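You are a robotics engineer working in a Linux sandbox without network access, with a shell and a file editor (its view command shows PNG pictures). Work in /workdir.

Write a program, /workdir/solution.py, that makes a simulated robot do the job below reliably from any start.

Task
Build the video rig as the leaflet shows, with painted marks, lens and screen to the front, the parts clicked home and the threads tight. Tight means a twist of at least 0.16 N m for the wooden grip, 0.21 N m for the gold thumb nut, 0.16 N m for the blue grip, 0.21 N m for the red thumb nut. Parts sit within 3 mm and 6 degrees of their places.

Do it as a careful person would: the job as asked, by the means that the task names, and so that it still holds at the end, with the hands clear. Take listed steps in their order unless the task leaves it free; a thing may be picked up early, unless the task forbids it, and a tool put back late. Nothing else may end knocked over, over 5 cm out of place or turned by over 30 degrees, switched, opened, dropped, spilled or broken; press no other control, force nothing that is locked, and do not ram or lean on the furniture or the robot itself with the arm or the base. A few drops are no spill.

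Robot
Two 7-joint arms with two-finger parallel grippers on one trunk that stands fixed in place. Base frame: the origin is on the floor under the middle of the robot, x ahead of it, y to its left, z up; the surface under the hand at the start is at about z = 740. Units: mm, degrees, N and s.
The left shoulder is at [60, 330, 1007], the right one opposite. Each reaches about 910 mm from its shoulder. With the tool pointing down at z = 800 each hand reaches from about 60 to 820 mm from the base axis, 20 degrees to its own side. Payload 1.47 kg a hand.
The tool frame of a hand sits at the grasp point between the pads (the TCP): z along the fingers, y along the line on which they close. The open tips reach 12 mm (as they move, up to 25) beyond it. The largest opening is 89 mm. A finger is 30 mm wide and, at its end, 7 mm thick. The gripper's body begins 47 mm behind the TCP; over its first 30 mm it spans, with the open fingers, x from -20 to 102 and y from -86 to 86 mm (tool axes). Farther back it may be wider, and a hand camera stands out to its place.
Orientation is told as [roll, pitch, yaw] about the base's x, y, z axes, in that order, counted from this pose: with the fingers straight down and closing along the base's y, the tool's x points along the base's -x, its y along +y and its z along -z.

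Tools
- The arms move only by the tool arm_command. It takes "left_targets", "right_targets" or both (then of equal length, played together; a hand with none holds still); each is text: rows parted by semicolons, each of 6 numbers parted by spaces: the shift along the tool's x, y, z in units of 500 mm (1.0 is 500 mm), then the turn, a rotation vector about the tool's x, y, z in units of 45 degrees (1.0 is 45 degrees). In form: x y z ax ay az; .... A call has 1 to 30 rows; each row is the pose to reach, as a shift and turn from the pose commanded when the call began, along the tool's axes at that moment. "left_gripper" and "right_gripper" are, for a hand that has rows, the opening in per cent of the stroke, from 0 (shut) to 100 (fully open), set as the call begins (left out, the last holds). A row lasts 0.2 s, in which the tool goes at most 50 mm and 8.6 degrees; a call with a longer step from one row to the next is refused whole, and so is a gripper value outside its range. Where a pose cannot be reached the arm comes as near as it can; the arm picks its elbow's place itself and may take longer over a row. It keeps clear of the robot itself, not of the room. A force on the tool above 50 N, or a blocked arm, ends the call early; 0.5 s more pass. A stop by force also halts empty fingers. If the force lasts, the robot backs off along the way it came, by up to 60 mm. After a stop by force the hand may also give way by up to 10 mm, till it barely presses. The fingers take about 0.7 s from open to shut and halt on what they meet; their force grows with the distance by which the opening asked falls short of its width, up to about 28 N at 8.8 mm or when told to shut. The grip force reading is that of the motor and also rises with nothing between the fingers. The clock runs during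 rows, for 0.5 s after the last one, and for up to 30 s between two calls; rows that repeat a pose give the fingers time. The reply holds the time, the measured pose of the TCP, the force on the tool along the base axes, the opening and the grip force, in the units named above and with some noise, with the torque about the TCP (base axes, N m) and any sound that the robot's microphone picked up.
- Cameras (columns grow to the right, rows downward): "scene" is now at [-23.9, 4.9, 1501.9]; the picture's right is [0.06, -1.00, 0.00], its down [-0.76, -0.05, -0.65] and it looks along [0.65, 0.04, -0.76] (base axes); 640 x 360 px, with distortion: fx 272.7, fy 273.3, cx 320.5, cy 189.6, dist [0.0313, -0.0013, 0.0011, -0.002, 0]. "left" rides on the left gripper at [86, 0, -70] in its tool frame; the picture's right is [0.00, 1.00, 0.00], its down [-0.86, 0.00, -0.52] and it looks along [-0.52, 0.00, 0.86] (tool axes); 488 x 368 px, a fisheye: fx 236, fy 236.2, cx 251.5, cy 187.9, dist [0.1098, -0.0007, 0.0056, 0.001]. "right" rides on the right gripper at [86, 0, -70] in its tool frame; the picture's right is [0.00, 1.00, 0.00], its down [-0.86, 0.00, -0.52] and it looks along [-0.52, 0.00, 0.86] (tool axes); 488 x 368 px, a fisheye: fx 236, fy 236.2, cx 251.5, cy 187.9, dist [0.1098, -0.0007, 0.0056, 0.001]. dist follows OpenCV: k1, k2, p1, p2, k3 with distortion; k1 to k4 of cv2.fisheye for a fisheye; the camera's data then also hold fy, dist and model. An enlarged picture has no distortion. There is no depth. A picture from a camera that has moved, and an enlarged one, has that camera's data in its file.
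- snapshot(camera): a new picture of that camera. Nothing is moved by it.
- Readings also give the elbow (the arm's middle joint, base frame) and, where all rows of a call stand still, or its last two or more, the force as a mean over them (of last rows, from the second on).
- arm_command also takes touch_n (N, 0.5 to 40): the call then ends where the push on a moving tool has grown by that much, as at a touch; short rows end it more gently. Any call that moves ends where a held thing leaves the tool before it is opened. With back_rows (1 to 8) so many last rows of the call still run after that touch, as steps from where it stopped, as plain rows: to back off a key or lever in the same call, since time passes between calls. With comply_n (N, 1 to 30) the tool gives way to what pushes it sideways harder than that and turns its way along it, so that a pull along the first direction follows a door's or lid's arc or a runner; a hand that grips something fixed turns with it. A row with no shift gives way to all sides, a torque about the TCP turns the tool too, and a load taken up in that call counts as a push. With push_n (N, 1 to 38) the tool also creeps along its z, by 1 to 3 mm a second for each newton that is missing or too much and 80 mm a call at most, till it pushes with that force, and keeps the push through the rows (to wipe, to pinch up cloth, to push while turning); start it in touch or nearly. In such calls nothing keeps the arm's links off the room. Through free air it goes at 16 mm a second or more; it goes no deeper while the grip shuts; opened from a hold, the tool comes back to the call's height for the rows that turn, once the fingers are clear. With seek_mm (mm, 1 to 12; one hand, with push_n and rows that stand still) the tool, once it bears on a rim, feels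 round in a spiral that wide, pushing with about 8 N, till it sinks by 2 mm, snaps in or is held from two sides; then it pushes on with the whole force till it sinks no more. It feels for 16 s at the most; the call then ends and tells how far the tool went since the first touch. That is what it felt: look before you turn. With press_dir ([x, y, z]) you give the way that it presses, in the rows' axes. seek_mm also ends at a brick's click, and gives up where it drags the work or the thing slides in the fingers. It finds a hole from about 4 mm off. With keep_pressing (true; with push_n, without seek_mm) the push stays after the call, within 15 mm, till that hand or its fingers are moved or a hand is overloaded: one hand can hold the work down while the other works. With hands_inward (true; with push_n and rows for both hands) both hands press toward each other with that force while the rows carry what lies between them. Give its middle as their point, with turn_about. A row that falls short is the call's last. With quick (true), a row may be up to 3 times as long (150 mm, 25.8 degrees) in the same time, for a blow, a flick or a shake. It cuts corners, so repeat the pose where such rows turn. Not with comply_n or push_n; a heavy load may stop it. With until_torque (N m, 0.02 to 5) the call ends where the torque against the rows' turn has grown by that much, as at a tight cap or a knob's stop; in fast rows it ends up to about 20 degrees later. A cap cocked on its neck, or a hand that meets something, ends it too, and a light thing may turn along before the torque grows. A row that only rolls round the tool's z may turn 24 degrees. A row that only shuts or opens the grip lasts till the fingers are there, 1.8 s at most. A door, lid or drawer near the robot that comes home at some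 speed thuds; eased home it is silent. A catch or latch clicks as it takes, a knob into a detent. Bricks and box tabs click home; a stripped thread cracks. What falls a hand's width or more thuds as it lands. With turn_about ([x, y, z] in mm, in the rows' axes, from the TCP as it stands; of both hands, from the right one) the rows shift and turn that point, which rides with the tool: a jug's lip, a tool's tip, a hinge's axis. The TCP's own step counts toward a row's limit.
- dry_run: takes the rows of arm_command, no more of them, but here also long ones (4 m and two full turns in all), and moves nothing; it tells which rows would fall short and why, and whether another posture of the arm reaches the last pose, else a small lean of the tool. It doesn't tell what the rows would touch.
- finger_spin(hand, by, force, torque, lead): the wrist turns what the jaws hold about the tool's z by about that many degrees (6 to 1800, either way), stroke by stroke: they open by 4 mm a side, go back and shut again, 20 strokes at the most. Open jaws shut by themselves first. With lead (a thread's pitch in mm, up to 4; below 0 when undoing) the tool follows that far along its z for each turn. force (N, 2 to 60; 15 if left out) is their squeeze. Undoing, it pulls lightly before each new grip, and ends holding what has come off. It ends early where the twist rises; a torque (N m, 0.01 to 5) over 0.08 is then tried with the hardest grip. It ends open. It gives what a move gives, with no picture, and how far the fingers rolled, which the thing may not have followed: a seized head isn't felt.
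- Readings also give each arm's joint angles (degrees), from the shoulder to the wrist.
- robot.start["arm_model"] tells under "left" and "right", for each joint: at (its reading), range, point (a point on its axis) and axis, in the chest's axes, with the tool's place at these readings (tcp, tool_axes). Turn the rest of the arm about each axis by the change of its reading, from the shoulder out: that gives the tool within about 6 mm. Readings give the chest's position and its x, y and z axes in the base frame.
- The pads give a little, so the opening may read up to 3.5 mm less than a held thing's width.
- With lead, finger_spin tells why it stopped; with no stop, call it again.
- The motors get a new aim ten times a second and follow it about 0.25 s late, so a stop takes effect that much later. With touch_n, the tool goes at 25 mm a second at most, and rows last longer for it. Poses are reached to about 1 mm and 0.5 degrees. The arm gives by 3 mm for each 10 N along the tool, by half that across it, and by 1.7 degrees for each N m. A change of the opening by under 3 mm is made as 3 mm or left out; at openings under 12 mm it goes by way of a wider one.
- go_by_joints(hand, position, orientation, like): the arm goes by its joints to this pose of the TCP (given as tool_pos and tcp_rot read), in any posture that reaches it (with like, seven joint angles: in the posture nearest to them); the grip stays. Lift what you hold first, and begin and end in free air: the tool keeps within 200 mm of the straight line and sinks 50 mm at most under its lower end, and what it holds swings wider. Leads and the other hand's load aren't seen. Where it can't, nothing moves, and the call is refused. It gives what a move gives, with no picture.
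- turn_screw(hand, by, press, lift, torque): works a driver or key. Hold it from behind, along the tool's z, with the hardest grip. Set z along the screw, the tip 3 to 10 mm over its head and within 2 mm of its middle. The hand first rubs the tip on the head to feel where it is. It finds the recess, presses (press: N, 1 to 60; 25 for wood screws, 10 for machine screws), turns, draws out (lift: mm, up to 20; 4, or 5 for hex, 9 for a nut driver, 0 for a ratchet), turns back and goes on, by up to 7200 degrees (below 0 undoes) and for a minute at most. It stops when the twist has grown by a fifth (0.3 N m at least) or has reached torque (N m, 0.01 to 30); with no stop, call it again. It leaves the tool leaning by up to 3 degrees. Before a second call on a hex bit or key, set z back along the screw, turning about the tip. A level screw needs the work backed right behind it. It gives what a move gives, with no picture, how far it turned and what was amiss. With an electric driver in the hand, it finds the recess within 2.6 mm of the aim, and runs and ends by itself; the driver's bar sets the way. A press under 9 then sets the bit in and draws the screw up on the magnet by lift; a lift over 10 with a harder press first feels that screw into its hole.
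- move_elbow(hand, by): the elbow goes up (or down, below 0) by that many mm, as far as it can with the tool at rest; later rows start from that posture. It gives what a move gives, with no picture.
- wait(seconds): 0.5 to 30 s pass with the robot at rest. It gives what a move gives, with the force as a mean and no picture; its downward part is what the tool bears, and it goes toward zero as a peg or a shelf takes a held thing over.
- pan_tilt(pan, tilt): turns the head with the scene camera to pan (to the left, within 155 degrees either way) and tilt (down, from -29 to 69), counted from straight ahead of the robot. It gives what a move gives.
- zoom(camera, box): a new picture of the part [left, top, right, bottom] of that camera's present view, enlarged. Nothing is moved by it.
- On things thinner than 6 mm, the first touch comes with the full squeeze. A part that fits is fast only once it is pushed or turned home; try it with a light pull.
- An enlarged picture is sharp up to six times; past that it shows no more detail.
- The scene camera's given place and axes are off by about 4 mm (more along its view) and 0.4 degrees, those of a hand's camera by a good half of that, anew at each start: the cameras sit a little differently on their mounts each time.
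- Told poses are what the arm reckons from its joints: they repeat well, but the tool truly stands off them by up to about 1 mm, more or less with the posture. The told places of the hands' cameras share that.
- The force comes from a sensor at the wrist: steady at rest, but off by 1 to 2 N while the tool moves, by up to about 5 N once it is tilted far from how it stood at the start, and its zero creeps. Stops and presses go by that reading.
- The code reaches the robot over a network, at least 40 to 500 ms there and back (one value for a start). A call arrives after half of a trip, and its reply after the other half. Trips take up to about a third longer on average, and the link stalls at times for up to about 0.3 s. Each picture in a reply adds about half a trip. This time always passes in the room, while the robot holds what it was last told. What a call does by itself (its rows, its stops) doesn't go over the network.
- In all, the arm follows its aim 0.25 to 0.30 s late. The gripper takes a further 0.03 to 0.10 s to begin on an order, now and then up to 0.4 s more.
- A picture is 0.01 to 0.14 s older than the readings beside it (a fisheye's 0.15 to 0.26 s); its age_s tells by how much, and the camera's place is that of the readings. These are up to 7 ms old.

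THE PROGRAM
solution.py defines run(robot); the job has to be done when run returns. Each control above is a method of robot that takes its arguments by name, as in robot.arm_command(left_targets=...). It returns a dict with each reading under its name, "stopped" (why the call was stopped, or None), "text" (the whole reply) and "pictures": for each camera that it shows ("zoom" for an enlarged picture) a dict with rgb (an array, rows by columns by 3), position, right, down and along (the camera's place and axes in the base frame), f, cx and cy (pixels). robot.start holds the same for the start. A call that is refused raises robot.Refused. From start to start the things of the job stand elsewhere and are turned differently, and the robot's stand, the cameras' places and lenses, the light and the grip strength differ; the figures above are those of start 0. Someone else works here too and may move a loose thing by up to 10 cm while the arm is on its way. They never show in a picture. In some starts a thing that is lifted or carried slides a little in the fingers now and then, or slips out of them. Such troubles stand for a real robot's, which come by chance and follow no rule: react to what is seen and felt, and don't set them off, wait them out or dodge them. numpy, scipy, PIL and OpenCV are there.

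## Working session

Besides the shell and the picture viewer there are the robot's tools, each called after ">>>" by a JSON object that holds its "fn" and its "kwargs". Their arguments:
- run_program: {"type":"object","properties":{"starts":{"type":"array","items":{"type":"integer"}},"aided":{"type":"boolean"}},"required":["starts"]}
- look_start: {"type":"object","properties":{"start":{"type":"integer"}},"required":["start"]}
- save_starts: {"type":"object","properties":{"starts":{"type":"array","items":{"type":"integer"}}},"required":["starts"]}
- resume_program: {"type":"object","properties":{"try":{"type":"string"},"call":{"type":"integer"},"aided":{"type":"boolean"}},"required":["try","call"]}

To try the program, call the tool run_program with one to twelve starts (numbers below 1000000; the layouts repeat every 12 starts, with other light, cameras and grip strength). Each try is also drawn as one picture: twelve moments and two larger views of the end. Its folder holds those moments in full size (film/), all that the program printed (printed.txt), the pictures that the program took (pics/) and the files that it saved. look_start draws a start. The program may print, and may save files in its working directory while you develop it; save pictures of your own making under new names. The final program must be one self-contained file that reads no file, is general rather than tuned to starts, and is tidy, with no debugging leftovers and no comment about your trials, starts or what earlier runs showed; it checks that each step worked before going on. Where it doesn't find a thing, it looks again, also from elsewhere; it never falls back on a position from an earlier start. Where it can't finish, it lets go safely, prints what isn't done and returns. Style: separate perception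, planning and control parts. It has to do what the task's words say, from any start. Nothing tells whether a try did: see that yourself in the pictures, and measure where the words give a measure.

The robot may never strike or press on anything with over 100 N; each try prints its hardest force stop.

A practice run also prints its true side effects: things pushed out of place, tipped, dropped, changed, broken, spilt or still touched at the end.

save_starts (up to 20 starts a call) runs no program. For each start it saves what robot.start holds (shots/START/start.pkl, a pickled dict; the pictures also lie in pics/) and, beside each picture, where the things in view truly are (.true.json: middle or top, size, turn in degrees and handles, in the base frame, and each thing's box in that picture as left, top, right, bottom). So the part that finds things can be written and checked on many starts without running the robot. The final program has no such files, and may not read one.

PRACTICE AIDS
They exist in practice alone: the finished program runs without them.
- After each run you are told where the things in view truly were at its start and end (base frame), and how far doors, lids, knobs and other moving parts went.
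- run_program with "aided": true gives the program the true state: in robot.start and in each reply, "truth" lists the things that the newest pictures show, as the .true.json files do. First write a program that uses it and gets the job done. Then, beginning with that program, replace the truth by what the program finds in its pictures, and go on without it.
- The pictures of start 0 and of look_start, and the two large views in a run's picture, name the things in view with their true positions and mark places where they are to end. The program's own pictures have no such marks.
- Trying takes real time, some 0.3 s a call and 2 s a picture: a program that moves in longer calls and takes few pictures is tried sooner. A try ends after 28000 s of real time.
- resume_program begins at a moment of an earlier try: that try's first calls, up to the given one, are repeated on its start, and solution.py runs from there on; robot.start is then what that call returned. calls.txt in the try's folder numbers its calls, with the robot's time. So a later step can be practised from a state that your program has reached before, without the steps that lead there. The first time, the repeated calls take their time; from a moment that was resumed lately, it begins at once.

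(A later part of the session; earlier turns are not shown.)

```bash
cd /workdir && cat dev.cfg && grep -E "EXP|force" runs/027_start2[02]/log.txt | head -80 && ls && wc -l src/* rig.py
```

```text
cks=()
def script(b,G):
    globals().update({k:v for k,v in G.items() if k not in('script',)})
    card=KIT[5];A=b.arms;H=b.hands
    T=pose((410,270,790),rot(180*Z)@DOWN@rot(48*X))
    h=b.pick_up(card,True).hand
    H.travel(h,T);A.stay(h,2,30);b.scene.lost[card]=H.held();H.grip=None
    b.search(card)
    V=[(8,10,0),(8,2,0),(8,0.6,0),(20,2,0),(8,2,4),(8,0,0),(8,2,-20)]
    for n in range(21):
        pre,sq,tilt=V[n%7]
        try:
            th=b.scene.loose[card]
            gs=[(posture_costs(h,th.pose@s@g.pose)+abs(g.centre[2]-15)/9,i,j) for i,g in enumerate(grasps_of(card)) for j,s in enumerate(card.spins) if g.skim and abs(g.pose[1,1])>.9]
            _,i,j=min(gs);g=grasps_of(card)[i]
            tool=th.pose@card.spins[j]@g.pose;tool=turned(tool,aligning(tool[:3,2],-Z),apply(tool,25*Z))
            if tilt:
                tool=turned(tool,abs(tilt)*tool[:3,1],apply(tool,(-15,0,25)));tool=shifted(tool,13*unit(tool[:3,0]*[1,1,0]))
            H.travel(h,backed(tool,60),g.width+11)
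            H.reach_in(h,tool,g);z0=A.tool(h)[2,3]
            if pre:A.stay(h,4,push_n=pre)
            A.stay(h,1,g.width-sq);F=A.readings[h+'_grasp_force']
            w=A.opening(h);res=-1;here=A.tool(h)
            if w>g.width-2.5:
                A.move(h,shifted(here,7*Z),7);res=0
                for k in range(8):
                    st=A.move(h,shifted(here,(7+3*(k%2==0))*Z),0.4)
                    if st or A.opening(h)<w-0.5:break
                    res+=2.5
                A.move(h,pose(np.r_[here[:2,3],z0+1.5],here[:3,:3]),7,touch_n=3)
            tr=St.truth.get('memory card')
            log('EXP',pre,sq,tilt,'held',res,'w %.1f F %.1f'%(w,F))
            A.stay(h,1,g.width+11);H.withdraw(h,60);b.look_again(h,card)
        except Trouble as e:
            log('EXP trouble',e);b.recover(e)
            if card not in b.scene.loose:b.search(card)
runs/027_start20/log.txt:116 EXP 8 10 0 held 20.0 w 24.0 F 25.7
runs/027_start20/log.txt:137 EXP 8 2 0 held 20.0 w 24.0 F 15.9
runs/027_start20/log.txt:151 EXP 8 0.6 0 held 0 w 24.0 F 26.7
runs/027_start20/log.txt:161    l r4 push_n=20 (412.7 287.5 765.4) (-0.1 0.0 87.1) F (0.1 0.4 0.3) T-0.08 0.00 0.02 w 34.4 stops so far: 1, the hardest at 50 N stopped in row 4 (left hand): the force on the tool passed its limit at 50 N (the readings are from after the 
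runs/027_start20/log.txt:172 EXP 20 2 0 held 20.0 w 21.6 F 0.7
runs/027_start20/log.txt:183 EXP 8 2 4 held -1 w 20.8 F 6.4
runs/027_start20/log.txt:197 EXP 8 0 0 held 0 w 33.6 F 0.1
runs/027_start20/log.txt:218 EXP 8 2 -20 held 20.0 w 24.0 F 16.0
runs/027_start20/log.txt:239 EXP 8 10 0 held 20.0 w 24.0 F 25.4
runs/027_start20/log.txt:257 EXP 8 2 0 held 10.0 w 24.0 F 15.6
runs/027_start20/log.txt:278 EXP 8 0.6 0 held 20.0 w 22.1 F 0.3
runs/027_start20/log.txt:297 EXP 20 2 0 held 12.5 w 24.0 F 16.4
runs/027_start20/log.txt:308 EXP 8 2 4 held -1 w 18.9 F 0.1
runs/027_start20/log.txt:329 EXP 8 0 0 held 20.0 w 24.0 F 1.9
runs/027_start20/log.txt:350 EXP 8 2 -20 held 20.0 w 24.0 F 16.0
runs/027_start20/log.txt:371 EXP 8 10 0 held 17.5 w 24.0 F 25.5
runs/027_start20/log.txt:386 EXP 8 2 0 held 2.5 w 24.0 F 15.8
runs/027_start20/log.txt:407 EXP 8 0.6 0 held 20.0 w 24.0 F 2.8
runs/027_start20/log.txt:417    l r4 push_n=20 (410.4 286.3 765.3) (-0.1 0.0 85.1) F (0.1 0.1 1.0) T-0.04 -0.02 0.03 w 35.5 stops so far: 2, the hardest at 50 N stopped in row 4 (left hand): the force on the tool passed its limit at 50 N (the readings are from after the 
runs/027_start20/log.txt:426 EXP 20 2 0 held 12.5 w 24.0 F 17.2
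runs/027_start20/log.txt:440 EXP 8 2 4 held 0 w 22.7 F 0.7
runs/027_start20/log.txt:461 EXP 8 0 0 held 20.0 w 23.2 F 0.0
runs/027_start20/log.txt:484 EXP 8 2 -20 held 20.0 w 22.1 F 0.0
runs/027_start22/log.txt:100 EXP trouble the fingers met something on their way in
runs/027_start22/log.txt:105 EXP trouble the fingers met something on their way in
runs/027_start22/log.txt:110 EXP trouble the fingers met something on their way in
runs/027_start22/log.txt:115 EXP trouble the fingers met something on their way in
runs/027_start22/log.txt:120 EXP trouble the fingers met something on their way in
runs/027_start22/log.txt:125 EXP trouble the fingers met something on their way in
runs/027_start22/log.txt:130 EXP trouble the fingers met something on their way in
runs/027_start22/log.txt:135 EXP trouble the fingers met something on their way in
runs/027_start22/log.txt:140 EXP trouble the fingers met something on their way in
runs/027_start22/log.txt:145 EXP trouble the fingers met something on their way in
runs/027_start22/log.txt:150 EXP trouble the fingers met something on their way in
runs/027_start22/log.txt:155 EXP trouble the fingers met something on their way in
runs/027_start22/log.txt:160 EXP trouble the fingers met something on their way in
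runs/027_start22/log.txt:165 EXP trouble the fingers met something on their way in
runs/027_start22/log.txt:170 EXP trouble the fingers met something on their way in
runs/027_start22/log.txt:175 EXP trouble the fingers met something on their way in
runs/027_start22/log.txt:180 EXP trouble the fingers met something on their way in
runs/027_start22/log.txt:185 EXP trouble the fingers met something on their way in
runs/027_start22/log.txt:190 EXP trouble the fingers met something on their way in
runs/027_start22/log.txt:195 EXP trouble the fingers met something on their way in
runs/027_start22/log.txt:200 EXP trouble the fingers met something on their way in
__pycache__
all4.sh
build.py
d1.py
d2.py
data1.py
dbg.py
dcal.py
dd.py
dev.cfg
dev0.py
devrun.py
dkin.py
dmodel.py
e2.py
e3.py
e4.py
edit1.py
fit1.py
fit2.py
fits.txt
k
kin0.py
kv.py
lev.py
lg.sh
log.txt
m1.py
m2.py
mosaic.py
ov
p1.py
p2.py
p3.py
pics
r1.py
rectg.py
rig.py
runs
s1.py
s2.pkl
s2.py
s5.pkl
sheet.py
shots
solution.py
src
start0
stub.py
t1.py
t2.py
t3.py
t4.py
t5.py
t6.py
t7.py
t8.py
tile.py
tl.py
v
   270 src/a_common.py
   261 src/b_parts.py
    66 src/c_robot.py
   196 src/d_perception.py
   532 src/e_finding.py
   128 src/e_tracking.py
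   742 src/f_planning.py
   426 src/g_control.py
   630 src/h_job.py
  3251 rig.py
  6502 total
```

```bash
cd /workdir && cat src/g_control.py
```

```text
# ======================================================================================================
# Control
# ======================================================================================================

class Slipped(Trouble):
    """The hand has lost what it held."""


class OutOfReach(Trouble):
    """The arm cannot follow a path in its present posture."""


class Caught(Trouble):
    """A part does not come along when it is lifted."""


class Arms:
    """The robot's readings and its moves."""

    def __init__(self, robot):
        self.robot, self.readings = robot, robot.start
        self.clicks, self.pressing = 0, 0.0

    def call(self, name, **arguments):
        """Runs a control of the robot, and returns why it stopped early, if it did."""
        try:
            reply = getattr(self.robot, name)(**arguments)
        except self.robot.Refused as refusal:
            raise Trouble(str(refusal)) from refusal
        self.readings = {**self.readings, **reply}
        self.clicks += bool(re.search(r"heard:.*(snap|click)", reply["text"]))
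        return reply["stopped"]

    def tool(self, hand):
        turn = Rotation.from_euler("xyz", self.readings[f"{hand}_tcp_rot"], degrees=True).as_matrix()
        return pose(self.readings[f"{hand}_tool_pos"], turn @ DOWN)

    def opening(self, hand):
        return float(np.clip(self.readings[f"{hand}_gripper_width"], 0, STROKE))

    def is_twisted(self, hand):
        """Whether the arm has wandered into a posture in which it soon comes to the end of a joint."""
        joints = self.readings[f"{hand}_joint angles"]
        return abs(joints[0]) > 115 or abs(joints[2]) > 85 or joints[5] < 0

    def bodies(self, camera):
        """The convex bodies of the robot that may stand in this camera's way."""
        found, cube = [], corners(np.array([[(-55.0,) * 3, (55.0,) * 3]]))[0]
        for hand in HANDS:
            tool, boxes = self.tool(hand), hand_boxes(self.opening(hand))
            if hand == camera:
                boxes = finger_boxes(self.opening(hand))
                boxes[:, 0, 2] = np.maximum(boxes[:, 0, 2], -85)
            elif camera == "scene":
                joints = [shoulder(hand), self.readings[f"{hand}_elbow"], posture(hand, tool)[2], apply(tool, -250 * Z)]
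                found += [np.vstack([a + cube, b + cube]) for a, b in zip(joints, joints[1:])]
            elif gap(tool, self.tool(camera))[0] > 250:
                continue
            found += list(apply(tool, np.vstack([corners(boxes), corners(boxes) * [1, -1, 1]])))
        return found

    @staticmethod
    def rows(steps):
        """The text of the rows; steps holds, by hand, the poses to pass in the frame of the tool as it stands."""
        tables = {hand: np.c_[poses[:, :3, 3] / 500, rotvec(poses[:, :3, :3]) / 45] for hand, poses in steps.items()}
        return {f"{hand}_targets": ";".join(" ".join(f"{value:.6f}" for value in row) for row in table)
                for hand, table in tables.items()}

    def command(self, steps, opening=None, **options):
        if opening is not None:
            options.update({f"{hand}_gripper": float(np.clip(100 * opening / STROKE, 0, 100)) for hand in steps})
        return self.call("arm_command", **self.rows(steps), **options)

    def follow(self, hand, poses, opening=None, rehearse=False, **options):
        """Passes through the poses; returns why it stopped early, if it did."""
        start = self.tool(hand)
        while len(poses):
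            steps = inv(start) @ poses[:30]
            steps = steps[np.maximum.accumulate(gap(steps, np.eye(4))[1]) < 168]
            if rehearse:
                misses = re.findall(r"short by ([\d.]+) mm and ([\d.]+)", self.robot.dry_run(**self.rows({hand: steps}))["text"])
                if np.greater(np.array(misses, float).reshape(-1, 2), (6, 2.5)).any():
                    raise OutOfReach("the arm cannot go that way")
            stopped = self.command({hand: steps}, opening, **options)
            if stopped:
                return stopped
            start, poses, opening = poses[len(steps) - 1], poses[len(steps):], None
        return None

    def move(self, hand, T, step=30.0, **options):
        return self.follow(hand, line(self.tool(hand), T, step), **options)

    def stay(self, hand, rows=2, opening=None, **options):
        return self.command({hand: np.tile(np.eye(4), (rows, 1, 1))}, opening, **options)

    def push(self, hand, force, rows=6):
        """Presses straight down with this force, giving way to the sides."""
        self.pressing = force
        self.stay(hand, rows, push_n=force, comply_n=1, press_dir=(-self.tool(hand)[2, :3]).tolist())

    def press(self, hand, forces, floor):
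        """Presses harder and harder, till there is a click or the tool has sunk to this level."""
        clicks = self.clicks
        for force in forces:
            if self.clicks == clicks and self.tool(hand)[2, 3] > floor:
                self.push(hand, force, 8)

    def ease_off(self, hand):
        """Takes the push away in steps; the bent arm would skid if it straightened at once."""
        while self.pressing > 1:
            self.push(hand, 0.42 * self.pressing if self.pressing > 4.5 else 1)

    def go_by_joints(self, hand, T):
        """Takes up a pose in free air with the elbow up and the wrist unwound."""
        away = T[:3, 3] - shoulder(hand)
        like = [-SIDE[hand] * np.degrees(np.arctan2(away[1], away[0])), 10, 0, 100, 0, 70, SIDE[hand] * posture(hand, T)[1]]
        turn = Rotation.from_matrix(T[:3, :3] @ DOWN).as_euler("xyz", degrees=True)
        self.call("go_by_joints", hand=hand, position=T[:3, 3].tolist(), orientation=turn.tolist(), like=np.array(like).tolist())


class Eyes:
    """Takes enlarged pictures of places in the room."""

    def __init__(self, arms):
        self.arms = arms
        self.lenses = dict(arms.robot.start["pictures"])
        self.mounts = {camera: np.eye(4) for camera in ("scene",) + HANDS}

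    def face_table(self):
        self.arms.call("pan_tilt", pan=0, tilt=50)
        self.lenses["scene"] = self.arms.robot.snapshot(camera="scene")["pictures"]["scene"]

    def bounds(self, camera, points):
        """The corners of the box that points take up in a camera's plain picture."""
        lens = self.lenses[camera]
        if camera == "scene":
            local = (points - lens["position"]) @ np.c_[lens["right"], lens["down"], lens["along"]]
            flat = local[:, :2] / local[:, 2:]
        else:
            local = apply(inv(self.arms.tool(camera) @ HAND_CAMERA), points)
            flat = unit(local[:, :2]) * np.radians(np.minimum(angle(local, Z), 42))[:, None]
        pixels = flat * (1 + lens["dist"][0] * np.sum(flat ** 2, 1, keepdims=True)) * lens["f"] + [lens["cx"], lens["cy"]]
        return pixels.min(0), pixels.max(0)

    def picture(self, camera, low, high):
        size = np.array(self.lenses[camera]["rgb"].shape[1::-1])
        half = np.clip((high - low) / 2, size / 12 if camera == "scene" else 50, size / 2)
        middle = np.clip((low + high) / 2, half, size - half)
        shot = self.arms.robot.zoom(camera=camera, box=np.r_[middle - half, middle + half].round().astype(int).tolist())
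        return Picture(shot["pictures"]["zoom"], camera, self.mounts[camera], self.arms.bodies(camera))

    def close_up(self, camera, place, radius):
        return self.picture(camera, *self.bounds(camera, place + radius * sphere(40)))

    def tiles(self, camera, region, levels, columns, rows):
        """Pictures that together cover a region of the table."""
        low, high = self.bounds(camera, np.array(list(itertools.product(*region, levels)), float))
        low, high = np.maximum(low, 0), np.minimum(high, self.lenses[camera]["rgb"].shape[1::-1])
        size = (high - low) / [columns, rows]
        return [self.picture(camera, low + size * cell - 2, low + size * cell + size + 2)
                for cell in itertools.product(range(columns), range(rows))]


def parked(hand):
    return upright_tool((300, 620 * SIDE[hand], 1060), 180 + 50 * SIDE[hand])


@dataclass
class Grip:
    """A part in a hand; its pose is in the tool's frame."""
    hand: str
    load: Thing
    grasp: np.record


class Hands:
    """Moves the hands about the scene, one at a time, and takes and leaves things."""

    def __init__(self, arms, scene):
        self.arms, self.scene = arms, scene
        self.grip = None

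    def held(self):
        return Thing(self.grip.load.part, self.arms.tool(self.grip.hand) @ self.grip.load.pose)

    def check_grip(self):
        """Raises Slipped if the fingers have closed on nothing; the part is then lost."""
        if self.grip and self.arms.opening(self.grip.hand) < max(self.grip.grasp.width - 6, 0.3 * self.grip.grasp.width):
            self.scene.lost[self.grip.load.part] = self.held()
            self.grip = None
            raise Slipped("it slipped out of the fingers")

    def is_parked(self, hand):
        return gap(self.arms.tool(hand), parked(hand))[0] < 20

    def park(self, hand):
        with suppress(OutOfReach):
            if not self.is_parked(hand):
                self.go(hand, parked(hand))
        if not self.is_parked(hand) or self.arms.is_twisted(hand):
            self.unwind(hand)

    def unwind(self, hand):
        """Parks the hand by way of its joints, high above everything, which gives the arm its plain posture back."""
        arms = self.arms
        if not self.is_parked(hand):
            arms.move(hand, raised(hand, arms.tool(hand), 1120), 40)
        for share in (0.0, 0.5, 1.0):
            if share:
                arms.call("move_elbow", hand=hand, by=300)
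                away = (arms.tool(hand)[:3, 3] - shoulder(hand)) * [1, 1, 0]
                arms.move(hand, shifted(arms.tool(hand), share * (380 * unit(away) - away)), 40)
            with suppress(Trouble):
                arms.go_by_joints(hand, parked(hand))
                break
        self.check_grip()

    def go(self, hand, T, opening=None):
        """Goes to a pose over the things that are in the way."""
        arms = self.arms
        load = self.grip.load if self.grip and self.grip.hand == hand else None
        other = [apply(arms.tool(OTHER[hand]), hand_points(round(arms.opening(OTHER[hand]))))]
        obstacles = self.scene.obstacles(extra=other + ([self.held().skin] if self.grip and not load else []))
        path = route(hand, arms.tool(hand), T, obstacles, max(arms.opening(hand), opening or 0), load)
        stopped = arms.follow(hand, np.array([*path, T]), opening, rehearse=True)
        self.check_grip()
        if stopped:
            raise Trouble(f"the hand was stopped: {stopped}")
        if np.greater(gap(arms.tool(hand), T), (12, 5)).any():
            raise OutOfReach("the hand did not get there")

    def reach(self, hand, T, opening=None):
        """The same, if need be in another posture."""
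        try:
            self.go(hand, T, opening)
        except OutOfReach:
            self.unwind(hand)
            self.go(hand, T, opening)

    def travel(self, hand, T, opening=None):
        """The same once the other hand is out of the way."""
        self.park(OTHER[hand])
        if self.arms.is_twisted(hand) and not self.grip:
            self.park(hand)
        self.reach(hand, T, opening)

    def withdraw(self, hand, by=45.0):
        """Draws the hand back along its fingers."""
        self.arms.move(hand, raised(hand, backed(self.arms.tool(hand), by), 0), 15)

    def reach_in(self, hand, tool, grasp):
        """From in front of a part: brings the open fingers round it."""
        arms = self.arms
        arms.move(hand, backed(tool, STANDOFF - 22))
        arms.move(hand, backed(tool, 6 if grasp.skim else 1), 5, touch_n=4)
        if grasp.skim and gap(arms.tool(hand), tool)[0] < 8:
            advance = fingertip(grasp.width) - fingertip(arms.opening(hand))
            arms.move(hand, backed(tool, -advance - 4), 1, touch_n=2)
            if advance > 1:
                arms.move(hand, backed(arms.tool(hand), advance - 0.4))
        if gap(arms.tool(hand), tool)[0] > 4.5:
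            raise Trouble("the fingers met something on their way in")
        if gap(arms.tool(hand), tool)[0] > 0.9 and not grasp.skim:
            arms.move(hand, tool)

    def pinch(self, hand, thing, grasp):
        """From in front of a thing: reaches in and shuts the fingers on it; returns the grip."""
        arms = self.arms
        self.reach_in(hand, thing.pose @ grasp.pose, grasp)
        arms.stay(hand, 1, grasp.width - 10)
        if not -4.5 < arms.opening(hand) - grasp.width < 2.5 or arms.opening(hand) < 0.3 * grasp.width:
            arms.stay(hand, 1, arms.opening(hand) + 14)
            raise Trouble("the fingers did not find it as thick as it is")
        local = inv(arms.tool(hand)) @ thing.pose
        squared = turned(local, aligning(local[:3, :3] @ grasp.pose[:3, 1], Y), apply(local, grasp.centre))
        return Grip(hand, Thing(thing.part, shifted(squared, -apply(squared, grasp.centre)[1] * Y)), grasp)

    def grasp(self, hand, thing, grasp):
        self.grip = self.pinch(hand, thing, grasp)
        del self.scene.loose[thing.part]

    def take(self, hand, thing, grasp):
        self.grasp(hand, thing, grasp)
        if not self.lift(LIFT):
            self.arms.move(hand, thing.pose @ grasp.pose, 4, touch_n=6)
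            self.let_go()
            raise Caught("it is caught on something")

    def take_over(self, hand, grasp):
        """From in front of the held part: takes it from the other hand, which then leaves."""
        giver, self.grip = self.grip, self.pinch(hand, self.held(), grasp)
        self.arms.stay(giver.hand, 1, giver.grasp.width + 11)
        self.withdraw(giver.hand, STANDOFF)
        self.park(giver.hand)

    def lift(self, by):
        """Raises the held part; tells whether it came along freely."""
        arms, hand = self.arms, self.grip.hand
        arms.ease_off(hand)
        stopped = arms.move(hand, raised(hand, shifted(arms.tool(hand), by * Z), 0), 7, touch_n=5 + 2 * self.grip.load.part.bulk[1])
        self.check_grip()
        return not stopped

    def let_go(self, spread=None):
        """Opens the fingers and takes down where the part was left."""
        thing, (hand, width) = self.held(), (self.grip.hand, self.grip.grasp.width)
        self.arms.stay(hand, 1, width + (spread or release_spread(width)))
        self.scene.loose[thing.part], self.grip = thing, None
        return thing

    def set_down(self, T):
        """From above: lowers the held part onto the ground in this pose, lets go and withdraws."""
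        arms, hand = self.arms, self.grip.hand
        tool = T @ inv(self.grip.load.pose)
        arms.move(hand, shifted(tool, 4 * Z), 6, touch_n=4) or arms.move(hand, shifted(tool, -5 * Z), 1.2, touch_n=2.5)
        self.check_grip()
        thing = self.let_go(11.0)
        thing.pose = come_to_rest(thing, self.scene.ground)
        self.withdraw(hand, STANDOFF)

    def height(self, seat):
        return self.held().pose[2, 3] - seat[2, 3]

    def engage(self, seat, deepest, offsets):
        """From above its seat: lowers the held part into the mouth, trying beside it if it lands on the rim; tells if it is in."""
        arms, hand, part = self.arms, self.grip.hand, self.grip.load.part
        tool, clicks = seat @ inv(self.grip.load.pose), arms.clicks
        inside = part.entry - (2 if part.entry - part.travel < SHALLOW else 4)
        for offset in offsets:
            aim = shifted(tool, seat[:3, :2] @ offset)
            arms.move(hand, shifted(aim, (part.entry + 4) * Z), 8)
            arms.move(hand, shifted(aim, max(part.entry - 7, deepest) * Z), 1.5, touch_n=3)
            arms.press(hand, (4, 9, 15) if part.entry < SHALLOW else (4,), tool[2, 3] + inside - 1)
            self.check_grip()
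            if arms.clicks > clicks or self.height(seat) < inside or not self.lift(4):
                return True
        self.lift(HOVER - 4)
        return False

    def lower(self, seat, deepest):
        """Slides the held part down its seat to this height; where it binds, it is pushed and gives way to the sides."""
        arms, hand, part = self.arms, self.grip.hand, self.grip.load.part
        for _ in range(4):
            if self.height(seat) > deepest + 1.5:
                arms.ease_off(hand)
                if arms.move(hand, shifted(arms.tool(hand), (deepest - self.height(seat)) * Z), 3, touch_n=4):
                    arms.push(hand, 5)
                    if self.height(seat) < deepest + (CATCH if part.joint == "click" else 7):
                        break

    def insert(self, seat, rise, offsets):
        """Puts the held part in, down to this height over its seat or till it clicks; tells whether it went in."""
        arms, hand, part = self.arms, self.grip.hand, self.grip.load.part
        deepest, clicks = max(rise, part.travel), arms.clicks
        if not self.engage(seat, deepest, offsets):
            return False
        if part.entry >= SHALLOW and arms.clicks == clicks:
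            self.lower(seat, deepest)
        if rise == 0 and arms.clicks == clicks:
            centred = part.joint == "click" and np.linalg.norm(self.grip.grasp.centre[:2] - part.press[:2]) < 12
            forces = [force for force in ((5, 10, 15, 20, 25) if centred else (4,)) if force > arms.pressing]
            arms.press(hand, forces, arms.tool(hand)[2, 3] - self.height(seat) - 2.5)
        arms.ease_off(hand)
        self.check_grip()
        if part.joint == "slide" and self.height(seat) > rise + 0.4 * part.entry:
            raise Trouble("it jams on its way in")
        return True

    def press_home(self, hand, tool, forces):
        """From above: presses with shut fingertips, harder and harder; returns how far above this pose they stopped."""
        arms = self.arms
        arms.move(hand, shifted(tool, -2 * Z), 1.5, touch_n=3)
        arms.press(hand, forces, tool[2, 3] - 5)
        arms.ease_off(hand)
        height = arms.tool(hand)[2, 3] - tool[2, 3]
        arms.move(hand, raised(hand, shifted(arms.tool(hand), 45 * Z), 0), 12)
        return height

    def drag(self, hand, tool, shift):
        """From in front of this pose: puts shut fingertips on a part and slides it along the ground."""
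        arms = self.arms
        arms.move(hand, backed(tool, 8), 8, touch_n=3) or arms.move(hand, shifted(tool, -4 * Z), 1.5, touch_n=2)
        arms.push(hand, 4, 4)
        arms.move(hand, shifted(arms.tool(hand), shift), 3.5, push_n=4, press_dir=(-arms.tool(hand)[2, :3]).tolist())
        arms.ease_off(hand)
        self.withdraw(hand, STANDOFF)

    def screw_on(self, torque):
        """Starts the held part on its thread under a light push, then spins it till it is tight."""
        arms, hand = self.arms, self.grip.hand
        arms.push(hand, 6)
        arms.command({hand: pose(R=rot(np.outer(np.arange(1, 13) * 13.5, Z)))}, push_n=6, comply_n=1)
        arms.ease_off(hand)
        for _ in range(4):
            if arms.call("finger_spin", hand=hand, by=900, force=20, torque=torque, lead=THREAD_PITCH):
                break
        tight = "torque asked for" in arms.readings["text"]
        self.let_go(8.0)
        return tight

    def push_plate(self, goal):
        """From in front of its edge: slides the base plate to this pose with both hands."""
        arms, plate = self.arms, self.scene.rig[PLATE].pose
        for hand in HANDS:
            arms.move(hand, shifted(plate @ pushing_pose(hand), 4 * plate[:3, 0]), 2, touch_n=2)
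        stations = line(plate, goal, 6, 1) @ inv(plate)
        for chunk in np.array_split(stations, len(stations) // 31 + 1):
            tools = {hand: arms.tool(hand) for hand in HANDS}
            motions = chunk @ plate @ inv(self.scene.rig[PLATE].pose)
            arms.command({hand: inv(tool) @ motions @ tool for hand, tool in tools.items()}, touch_n=35)
            middle = np.mean([arms.tool(hand)[:3, 3] - tool[:3, 3] for hand, tool in tools.items()], 0)
            self.scene.move_rig(shifted(pose(self.scene.rig[PLATE].pose[:3, 3], (chunk[-1] @ plate)[:3, :3]), middle))
        arms.command({hand: inv(arms.tool(hand)) @ shifted(arms.tool(hand), -12 * goal[:3, 0])[None] for hand in HANDS})


def ring(radius, count):
    turns = np.arange(count) * 2 * np.pi / count
    return list(radius * np.c_[np.cos(turns), np.sin(turns)])


SHALLOW = 9.0               # in joints less deep than this, the catch begins right at the mouth
CATCH = 22.0                # in deeper ones it may begin this far above the seat
THREAD_PITCH = 1.27
SEARCHES = [np.zeros(2)] + ring(1.0, 4), [np.zeros(2)] + ring(1.9, 6)
```

```bash
cd /workdir && sed -n 1,330p src/h_job.py
```

```text
# ======================================================================================================
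# The job
# ======================================================================================================

TABLE_LEVEL = 740.0
BUILD_X = 592.0             # the base plate is drawn this near, so that both arms reach the top of the rig
LENIENCE = 0.33             # for a second try, when a part's colours have not been recognised
TORQUE_MARGIN = 1.5         # threads are tightened this much beyond what they need


class RigMoved(Trouble):
    """The pictures do not show the rig where it was."""


class Survey:
    """Looks the table over with all three cameras."""

    def __init__(self, arms, eyes):
        self.arms, self.eyes = arms, eyes

    def overview(self, region):
        """Views of a region from the head and from above; the hands begin and end parked."""
        pictures = self.eyes.tiles("scene", region, (TABLE_LEVEL, TABLE_LEVEL + 110), 3, 2)
        for hand in HANDS:
            middle = np.mean(region[1]) + SIDE[hand] * np.ptp(region[1]) / 4
            for x, tilt in ((520, 10), (640, 30)):
                R = rot(-tilt * Y) @ rot(180 * Z) @ DOWN
                self.arms.go_by_joints(hand, pose((x, middle, 1180) - R @ HAND_CAMERA[:3, 3], R))
                pictures += [self.eyes.picture(hand, np.array([left, 30]), np.array([left + 186, 216])) for left in (70, 247)]
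            self.arms.go_by_joints(hand, parked(hand))
        return pictures

    def plate_views(self, plate, ground):
        """Close pictures of the base plate from many sides, by both hands."""
        target, pictures = apply(plate.pose, 12 * Z), []
        for hand in HANDS:
            tools = viewpoints(hand, target, 300, Obstacles(ground, [plate.skin]))
            for tool in sorted(varied(tools[(tools[:, 2, 3] > 935) & (tools[:, 0, 3] < 700)], 4), key=lambda T: posture(hand, T)[1]):
                above = shifted(tool, (-30, 0, 70))
                self.arms.go_by_joints(hand, above)
                self.arms.follow(hand, np.array([*line(above, tool), tool]))
                pictures.append(self.eyes.close_up(hand, target, 135))
                self.arms.move(hand, above)
            self.arms.go_by_joints(hand, parked(hand))
        return pictures

    def first_look(self):
        """Finds the ground, the base plate and the parts, and on the way how the cameras sit."""
        for hand in HANDS:
            self.arms.go_by_joints(hand, parked(hand))
        self.eyes.face_table()
        pictures = self.overview(((330, 900), (-560, 600)))
        ground = find_ground([Evidence(picture) for picture in pictures], TABLE_LEVEL)
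        views = [Evidence(picture, ground) for picture in pictures]
        sighting = find_upright(PLATE, views, ground, [], ((450, 800), (-300, 300)))
        if sighting is None:
            raise Trouble("the base plate is not in view")
        close = [self.eyes.close_up("scene", sighting.thing.middle, 110)] + self.plate_views(sighting.thing, ground)
        pairs = [(picture, plate_in(picture, ground, sighting.thing)) for picture in close]
        pairs = [pair for pair in pairs if pair[1] is not None]
        if len(pairs) < 5:
            raise Trouble("the base plate is not seen well enough")
        where, self.eyes.mounts = calibrate(pairs, TABLE_LEVEL)
        for picture in pictures:
            picture.pose = picture.told @ self.eyes.mounts[picture.camera]
        plate = Thing(PLATE, where)
        ground = find_ground([Evidence(picture) for picture in pictures], where[2, 3] - MAT_THICKNESS)
        scene = Scene(ground, {PLATE: plate}, {}, [], np.zeros((0, 3)), pose((min(BUILD_X, where[0, 3]), *where[1:3, 3])))
        views = [Evidence(picture, ground, [plate]) for picture in pictures]
        leaflet = find_upright(LEAFLET, views, ground, [plate], ((700, 1000), (-300, 300)))
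        if leaflet:
            scene.fixtures.append(leaflet.thing)
            for view in views:
                view.claim(leaflet.thing)
        sides = ground.mat(110)[:, 1]
        found = find_all(KIT, views, ground, scene.things(), ((320, 920), (sides.min(), sides.max())))
        scene.loose = {thing.part: thing for thing in found}
        scene.clutter = find_clutter(views, ground, scene.things(), ((260, 1000), (-800, 800)))
        return scene


class Builder:
    """Puts the parts in, one after the other, checking each step."""

    def __init__(self, arms, eyes, scene):
        self.arms, self.eyes, self.scene = arms, eyes, scene
        self.hands = Hands(arms, scene)
        self.home = scene.rig[PLATE].pose
        self.marks = {}             # how sure it is, for each part, which way its mark faces
        self.fast = set()           # the parts that have clicked home or been screwed tight
        self.pull_out = set()       # the parts that sit badly and have to be put in anew
        self.not_at_seat = set()    # the lost parts that have been looked for at their seats
        self.shunned = []           # grasps that failed, as hand and tool pose
        self.random = np.random.default_rng(0)

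    # ---- Looking

    def pictures(self, hand, place, radius):
        return [self.eyes.close_up(camera, place, radius) for camera in (hand, "scene")]

    def views(self, pictures, part, lenience=0.0):
        """The evidence of these pictures about a part."""
        views = [Evidence(picture, self.scene.ground, self.scene.things(part, PLATE), lenience) for picture in pictures]
        for view in views:
            view.count_as_ground(self.scene.rig[PLATE])
        return views

    def note(self, thing, views):
        """Takes down where a loose part lies and which way it faces."""
        scene, part = self.scene, thing.part
        if part in scene.loose:
            poses = thing.pose @ part.twins
            turns = gap(poses[:, None] @ part.spins, scene.loose[part].pose)[1].min(1)
            thing.pose = poses[turns.argmin()]
            if turns.min() > 40:
                self.marks.pop(part, None)
        T, certainty = facing(thing, views, scene.things(part))
        if certainty >= self.marks.get(part, MARK_UNKNOWN):
            thing.pose, self.marks[part] = T, certainty
        scene.loose[part] = thing
        scene.lost.pop(part, None)
        return thing

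    def make_sure(self, thing, pictures):
        """Checks a loose part's pose with fresh pictures and takes it down; None if it is not there."""
        scene, part = self.scene, thing.part
        for lenience in (0.0, LENIENCE):
            fresh, earlier = self.views(pictures, part, lenience), self.views(thing.pictures, part, lenience)
            seen = recheck(thing, fresh, earlier, scene.floor(thing.skin[:, 2].min() + 6), scene.things(part))
            if seen:
                return self.note(seen, [view for view in fresh + earlier if view.picture in seen.pictures])
        return None

    def look_again(self, hand, part):
        """Looks at a loose part from where the hand is; it may have been moved."""
        thing = self.scene.loose[part]
        return self.make_sure(thing, self.pictures(hand, thing.middle, part.shape.radius + 28)) or self.search(part)

    def look_round(self, place, radius, count):
        """Pictures of a place from the head and from several sides."""
        hand = min(HANDS, key=lambda h: np.linalg.norm(place - shoulder(h)) - 60 * (not self.hands.is_parked(h)))
        pictures, tools = [], viewpoints(hand, place, 130 + 1.3 * radius, self.scene.obstacles())
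        for tool in varied(tools, count, self.random.uniform(0, 20, len(tools))):
            with suppress(Trouble):
                self.hands.travel(hand, tool, STROKE)
                pictures.append(self.eyes.close_up(hand, place, radius))
        self.hands.park(hand)
        return pictures + [self.eyes.close_up("scene", place, radius)]

    def search(self, part):
        """Finds a part that is not where it was: first at its seat, then round its last place, then on the whole table."""
        scene = self.scene
        if part in scene.loose:
            scene.lost[part] = scene.loose.pop(part)
        lost, found = scene.lost.get(part), None
        if lost and part not in self.not_at_seat and PARTS[part.parent] in scene.rig and misfit(lost, scene.seat(part))[0] < 12:
            self.not_at_seat.add(part)
            views = self.views(self.look_round(lost.middle, part.shape.radius + 40, 2), part)
            guess = fit_at_seat(lost, scene.seat(part), views, scene.things())
            if guess:
                return self.note(guess.things[0], views)
        self.marks.pop(part, None)
        if lost:
            place = np.r_[lost.middle[:2], scene.ground.level + 20]
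            found = self.find_among(self.look_round(place, 130 + part.shape.radius / 2, 3), part, around(place, 150))
        if not found:
            region = (240, 1020), (-780, 780)
            for hand in HANDS:
                self.hands.park(hand)
            found = self.find_among(Survey(self.arms, self.eyes).overview(region), part, region)
        if not found:
            self.not_at_seat.discard(part)
            raise Trouble("it is nowhere to be seen")
        return found

    def find_among(self, pictures, part, region):
        """Looks for a part in these pictures, on the ground and on the rig, and makes sure of it from nearby."""
        scene, refuted = self.scene, []
        for lenience in (0.0, LENIENCE, LENIENCE):
            views = self.views(pictures, part, lenience)
            for view in views:
                view.keep_to_table(scene.ground)
                for thing in refuted:
                    view.claim(thing)
            sightings = [find(part, views, scene.floor(level), scene.things(), region) for level in (0, np.inf)]
            for sighting in sorted(filter(None, sightings), key=lambda s: -s.merit):
                thing = sighting.thing
                if all(np.linalg.norm(thing.middle - other.middle) > 10 for other in refuted):
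                    thing.pictures = tuple(view.picture for view in showing(thing, views))
                    seen = self.make_sure(thing, self.look_round(thing.middle, part.shape.radius + 28, 2))
                    if seen:
                        return seen
                    refuted.append(thing)
        return None

    def make_out_mark(self, part):
        """Looks at a part from the sides where its mark may be; tells whether it is then known which way it faces."""
        scene, thing = self.scene, self.scene.loose[part]
        if len(part.twins) == 1:
            return True
        for T in (thing.pose @ np.array(part.twins)[:, None] @ part.spins).reshape(-1, 4, 4):
            if self.marks.get(part) != MARK_SEEN and gap(pose(thing.middle), pose(scene.loose[part].middle))[0] < 10:
                view = plan_view(apply(T, part.mark_place), T[:3, :3] @ part.mark_normal, scene, part)
                if view:
                    self.hands.travel(*view, STROKE)
                    self.look_again(view[0], part)
        return self.marks.get(part, MARK_UNKNOWN) > MARK_UNKNOWN

    def look_in_hand(self, place, radius, *cameras):
        """Sees how the held part lies in the hand; returns the guess of it and the views."""
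        grip, scene = self.hands.grip, self.scene
        tool = self.arms.tool(grip.hand)
        views = [Evidence(self.eyes.close_up(camera, place, radius)) for camera in (grip.hand, "scene", *cameras)]
        guess = fit_in_hand(self.hands.held(), tool, views, scene.things())
        if guess.support > 0.4:
            grip.load.pose = inv(tool) @ guess.pose
        return guess, views

    def find_rig(self, pictures, others=()):
        """Brings the rig's place up to date."""
        scene = self.scene
        if not fit_rig(scene, pictures, [*scene.loose.values(), *others]):
            raise RigMoved("the rig is not where it was")

    def search_rig(self):
        """Looks for the rig with the head and from several sides."""
        scene, plate = self.scene, self.scene.rig[PLATE]
        for hand in HANDS:
            self.hands.park(hand)
        pictures = self.eyes.tiles("scene", around(plate.middle, 260), (plate.middle[2], plate.middle[2] + 200), 2, 1)
        views = [Evidence(picture, scene.ground, scene.fixtures) for picture in pictures]
        sighting = find_upright(whole_rig(scene), views, scene.ground, [], around(plate.middle, 120))
        if sighting and sighting.quality > 0.5:
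            scene.move_rig(sighting.thing.pose)
        fit_rig(scene, self.look_round(plate.middle + 40 * Z, 170, 2), scene.loose.values())

    # ---- Moving loose parts

    def pick_up(self, part, aside=False):
        """Takes a part as its next transfer demands, after a fresh look; returns that transfer."""
        scene, hands = self.scene, self.hands
        if part not in scene.loose:
            self.search(part)
        for _ in range(5):
            transfer = plan_transfer(scene.loose[part], scene, self.shunned, aside)
            hand, grasp = transfer.hand, transfer.grasp
            try:
                hands.travel(hand, backed(transfer.source @ grasp.pose, STANDOFF), grasp.width + transfer.spread)
                stand = self.arms.tool(hand)
                sources = self.look_again(hand, part).pose @ part.spins
                source = sources[gap(sources, transfer.source)[1].argmin()]
                tool = source @ grasp.pose
                if (np.less(gap(tool, transfer.source @ grasp.pose), (9, 10)).all() and gap(stand, self.arms.tool(hand))[0] < 1
                        and np.isfinite(table_cost(scene.obstacles(part), hand, tool, grasp, transfer.spread - 2))):
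                    self.not_at_seat.discard(part)
                    hands.take(hand, Thing(part, source), grasp)
                    return transfer
            except Slipped:
                raise
            except Trouble:
                self.shunned.append((hand, transfer.source @ grasp.pose))
                raise
        raise Trouble("it does not lie as it seemed to")

    def put_down(self, target=None):
        """Puts the held part down in this pose, or else wherever that is easiest."""
        hands, scene, grip = self.hands, self.scene, self.hands.grip
        for _ in range(3):
            if target is None or not fits_there(grip, target, scene):
                target = easiest_rest(grip, hands.held(), scene)
            above = shifted(target, LIFT * Z)
            hands.travel(grip.hand, above @ inv(grip.load.pose))
            self.look_in_hand(hands.held().middle, grip.load.part.shape.radius + 15)
            if np.less(gap(hands.held().pose, above), (9, 8)).all() and fits_there(grip, target, scene):
                break
        hands.set_down(target)

    def hand_over(self, transfer):
        """Passes the held part to the other hand, which is to make this transfer."""
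        hands, giver, grasp = self.hands, self.hands.grip, transfer.grasp
        radius = giver.load.part.shape.radius + 25
        hands.travel(giver.hand, transfer.source @ inv(giver.load.pose))
        self.look_in_hand(hands.held().middle, radius)
        hands.reach(transfer.hand, backed(hands.held().pose @ grasp.pose, STANDOFF), grasp.width + transfer.spread)
        guess, _ = self.look_in_hand(hands.held().middle, radius, transfer.hand)
        if guess.support < 0.4 or hands_apart(np.eye(4), giver.grasp.width, giver.load.pose @ grasp.pose, grasp.width) < 0:
            raise Trouble("the other hand cannot take it as it lies")
        hands.take_over(transfer.hand, grasp)

    def persist(self, step, tries):
        """Repeats a step till it tells that it is done, clearing up after each trouble."""
        trouble = Trouble("it took too many moves")
        for _ in range(tries):
            try:
                if step():
                    return
            except Trouble as latest:
                trouble = latest
                self.recover(trouble)
        raise trouble

    def recover(self, trouble):
        """Gets the hands free and empty, and finds what has gone astray."""
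        hands, scene = self.hands, self.scene
        for _ in range(3):
            with suppress(Trouble):
                if hands.grip:
                    idle = OTHER[hands.grip.hand]
                    if not hands.is_parked(idle):
                        hands.withdraw(idle, STANDOFF)
                    self.get_rid()
                for hand in HANDS:
                    if scene.obstacles().room(hand, self.arms.tool(hand), self.arms.opening(hand)) < 12:
                        hands.withdraw(hand)
                break
        with suppress(Trouble):
            if isinstance(trouble, RigMoved):
                self.search_rig()
            for part in list(scene.lost) if isinstance(trouble, Slipped) else ():
                self.search(part)

    def get_rid(self):
        """Puts down what is held; if it is caught in the rig, it is left there."""
        hands, part = self.hands, self.hands.grip.load.part
        parent = self.scene.rig.get(PARTS[part.parent])
        beside, height, _ = misfit(hands.held(), self.scene.seat(part)) if parent else (np.inf, 0, 0)
        if hands.lift(max(part.entry + 20 - height, 10) if beside < 15 else 15):
            self.put_down()
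```

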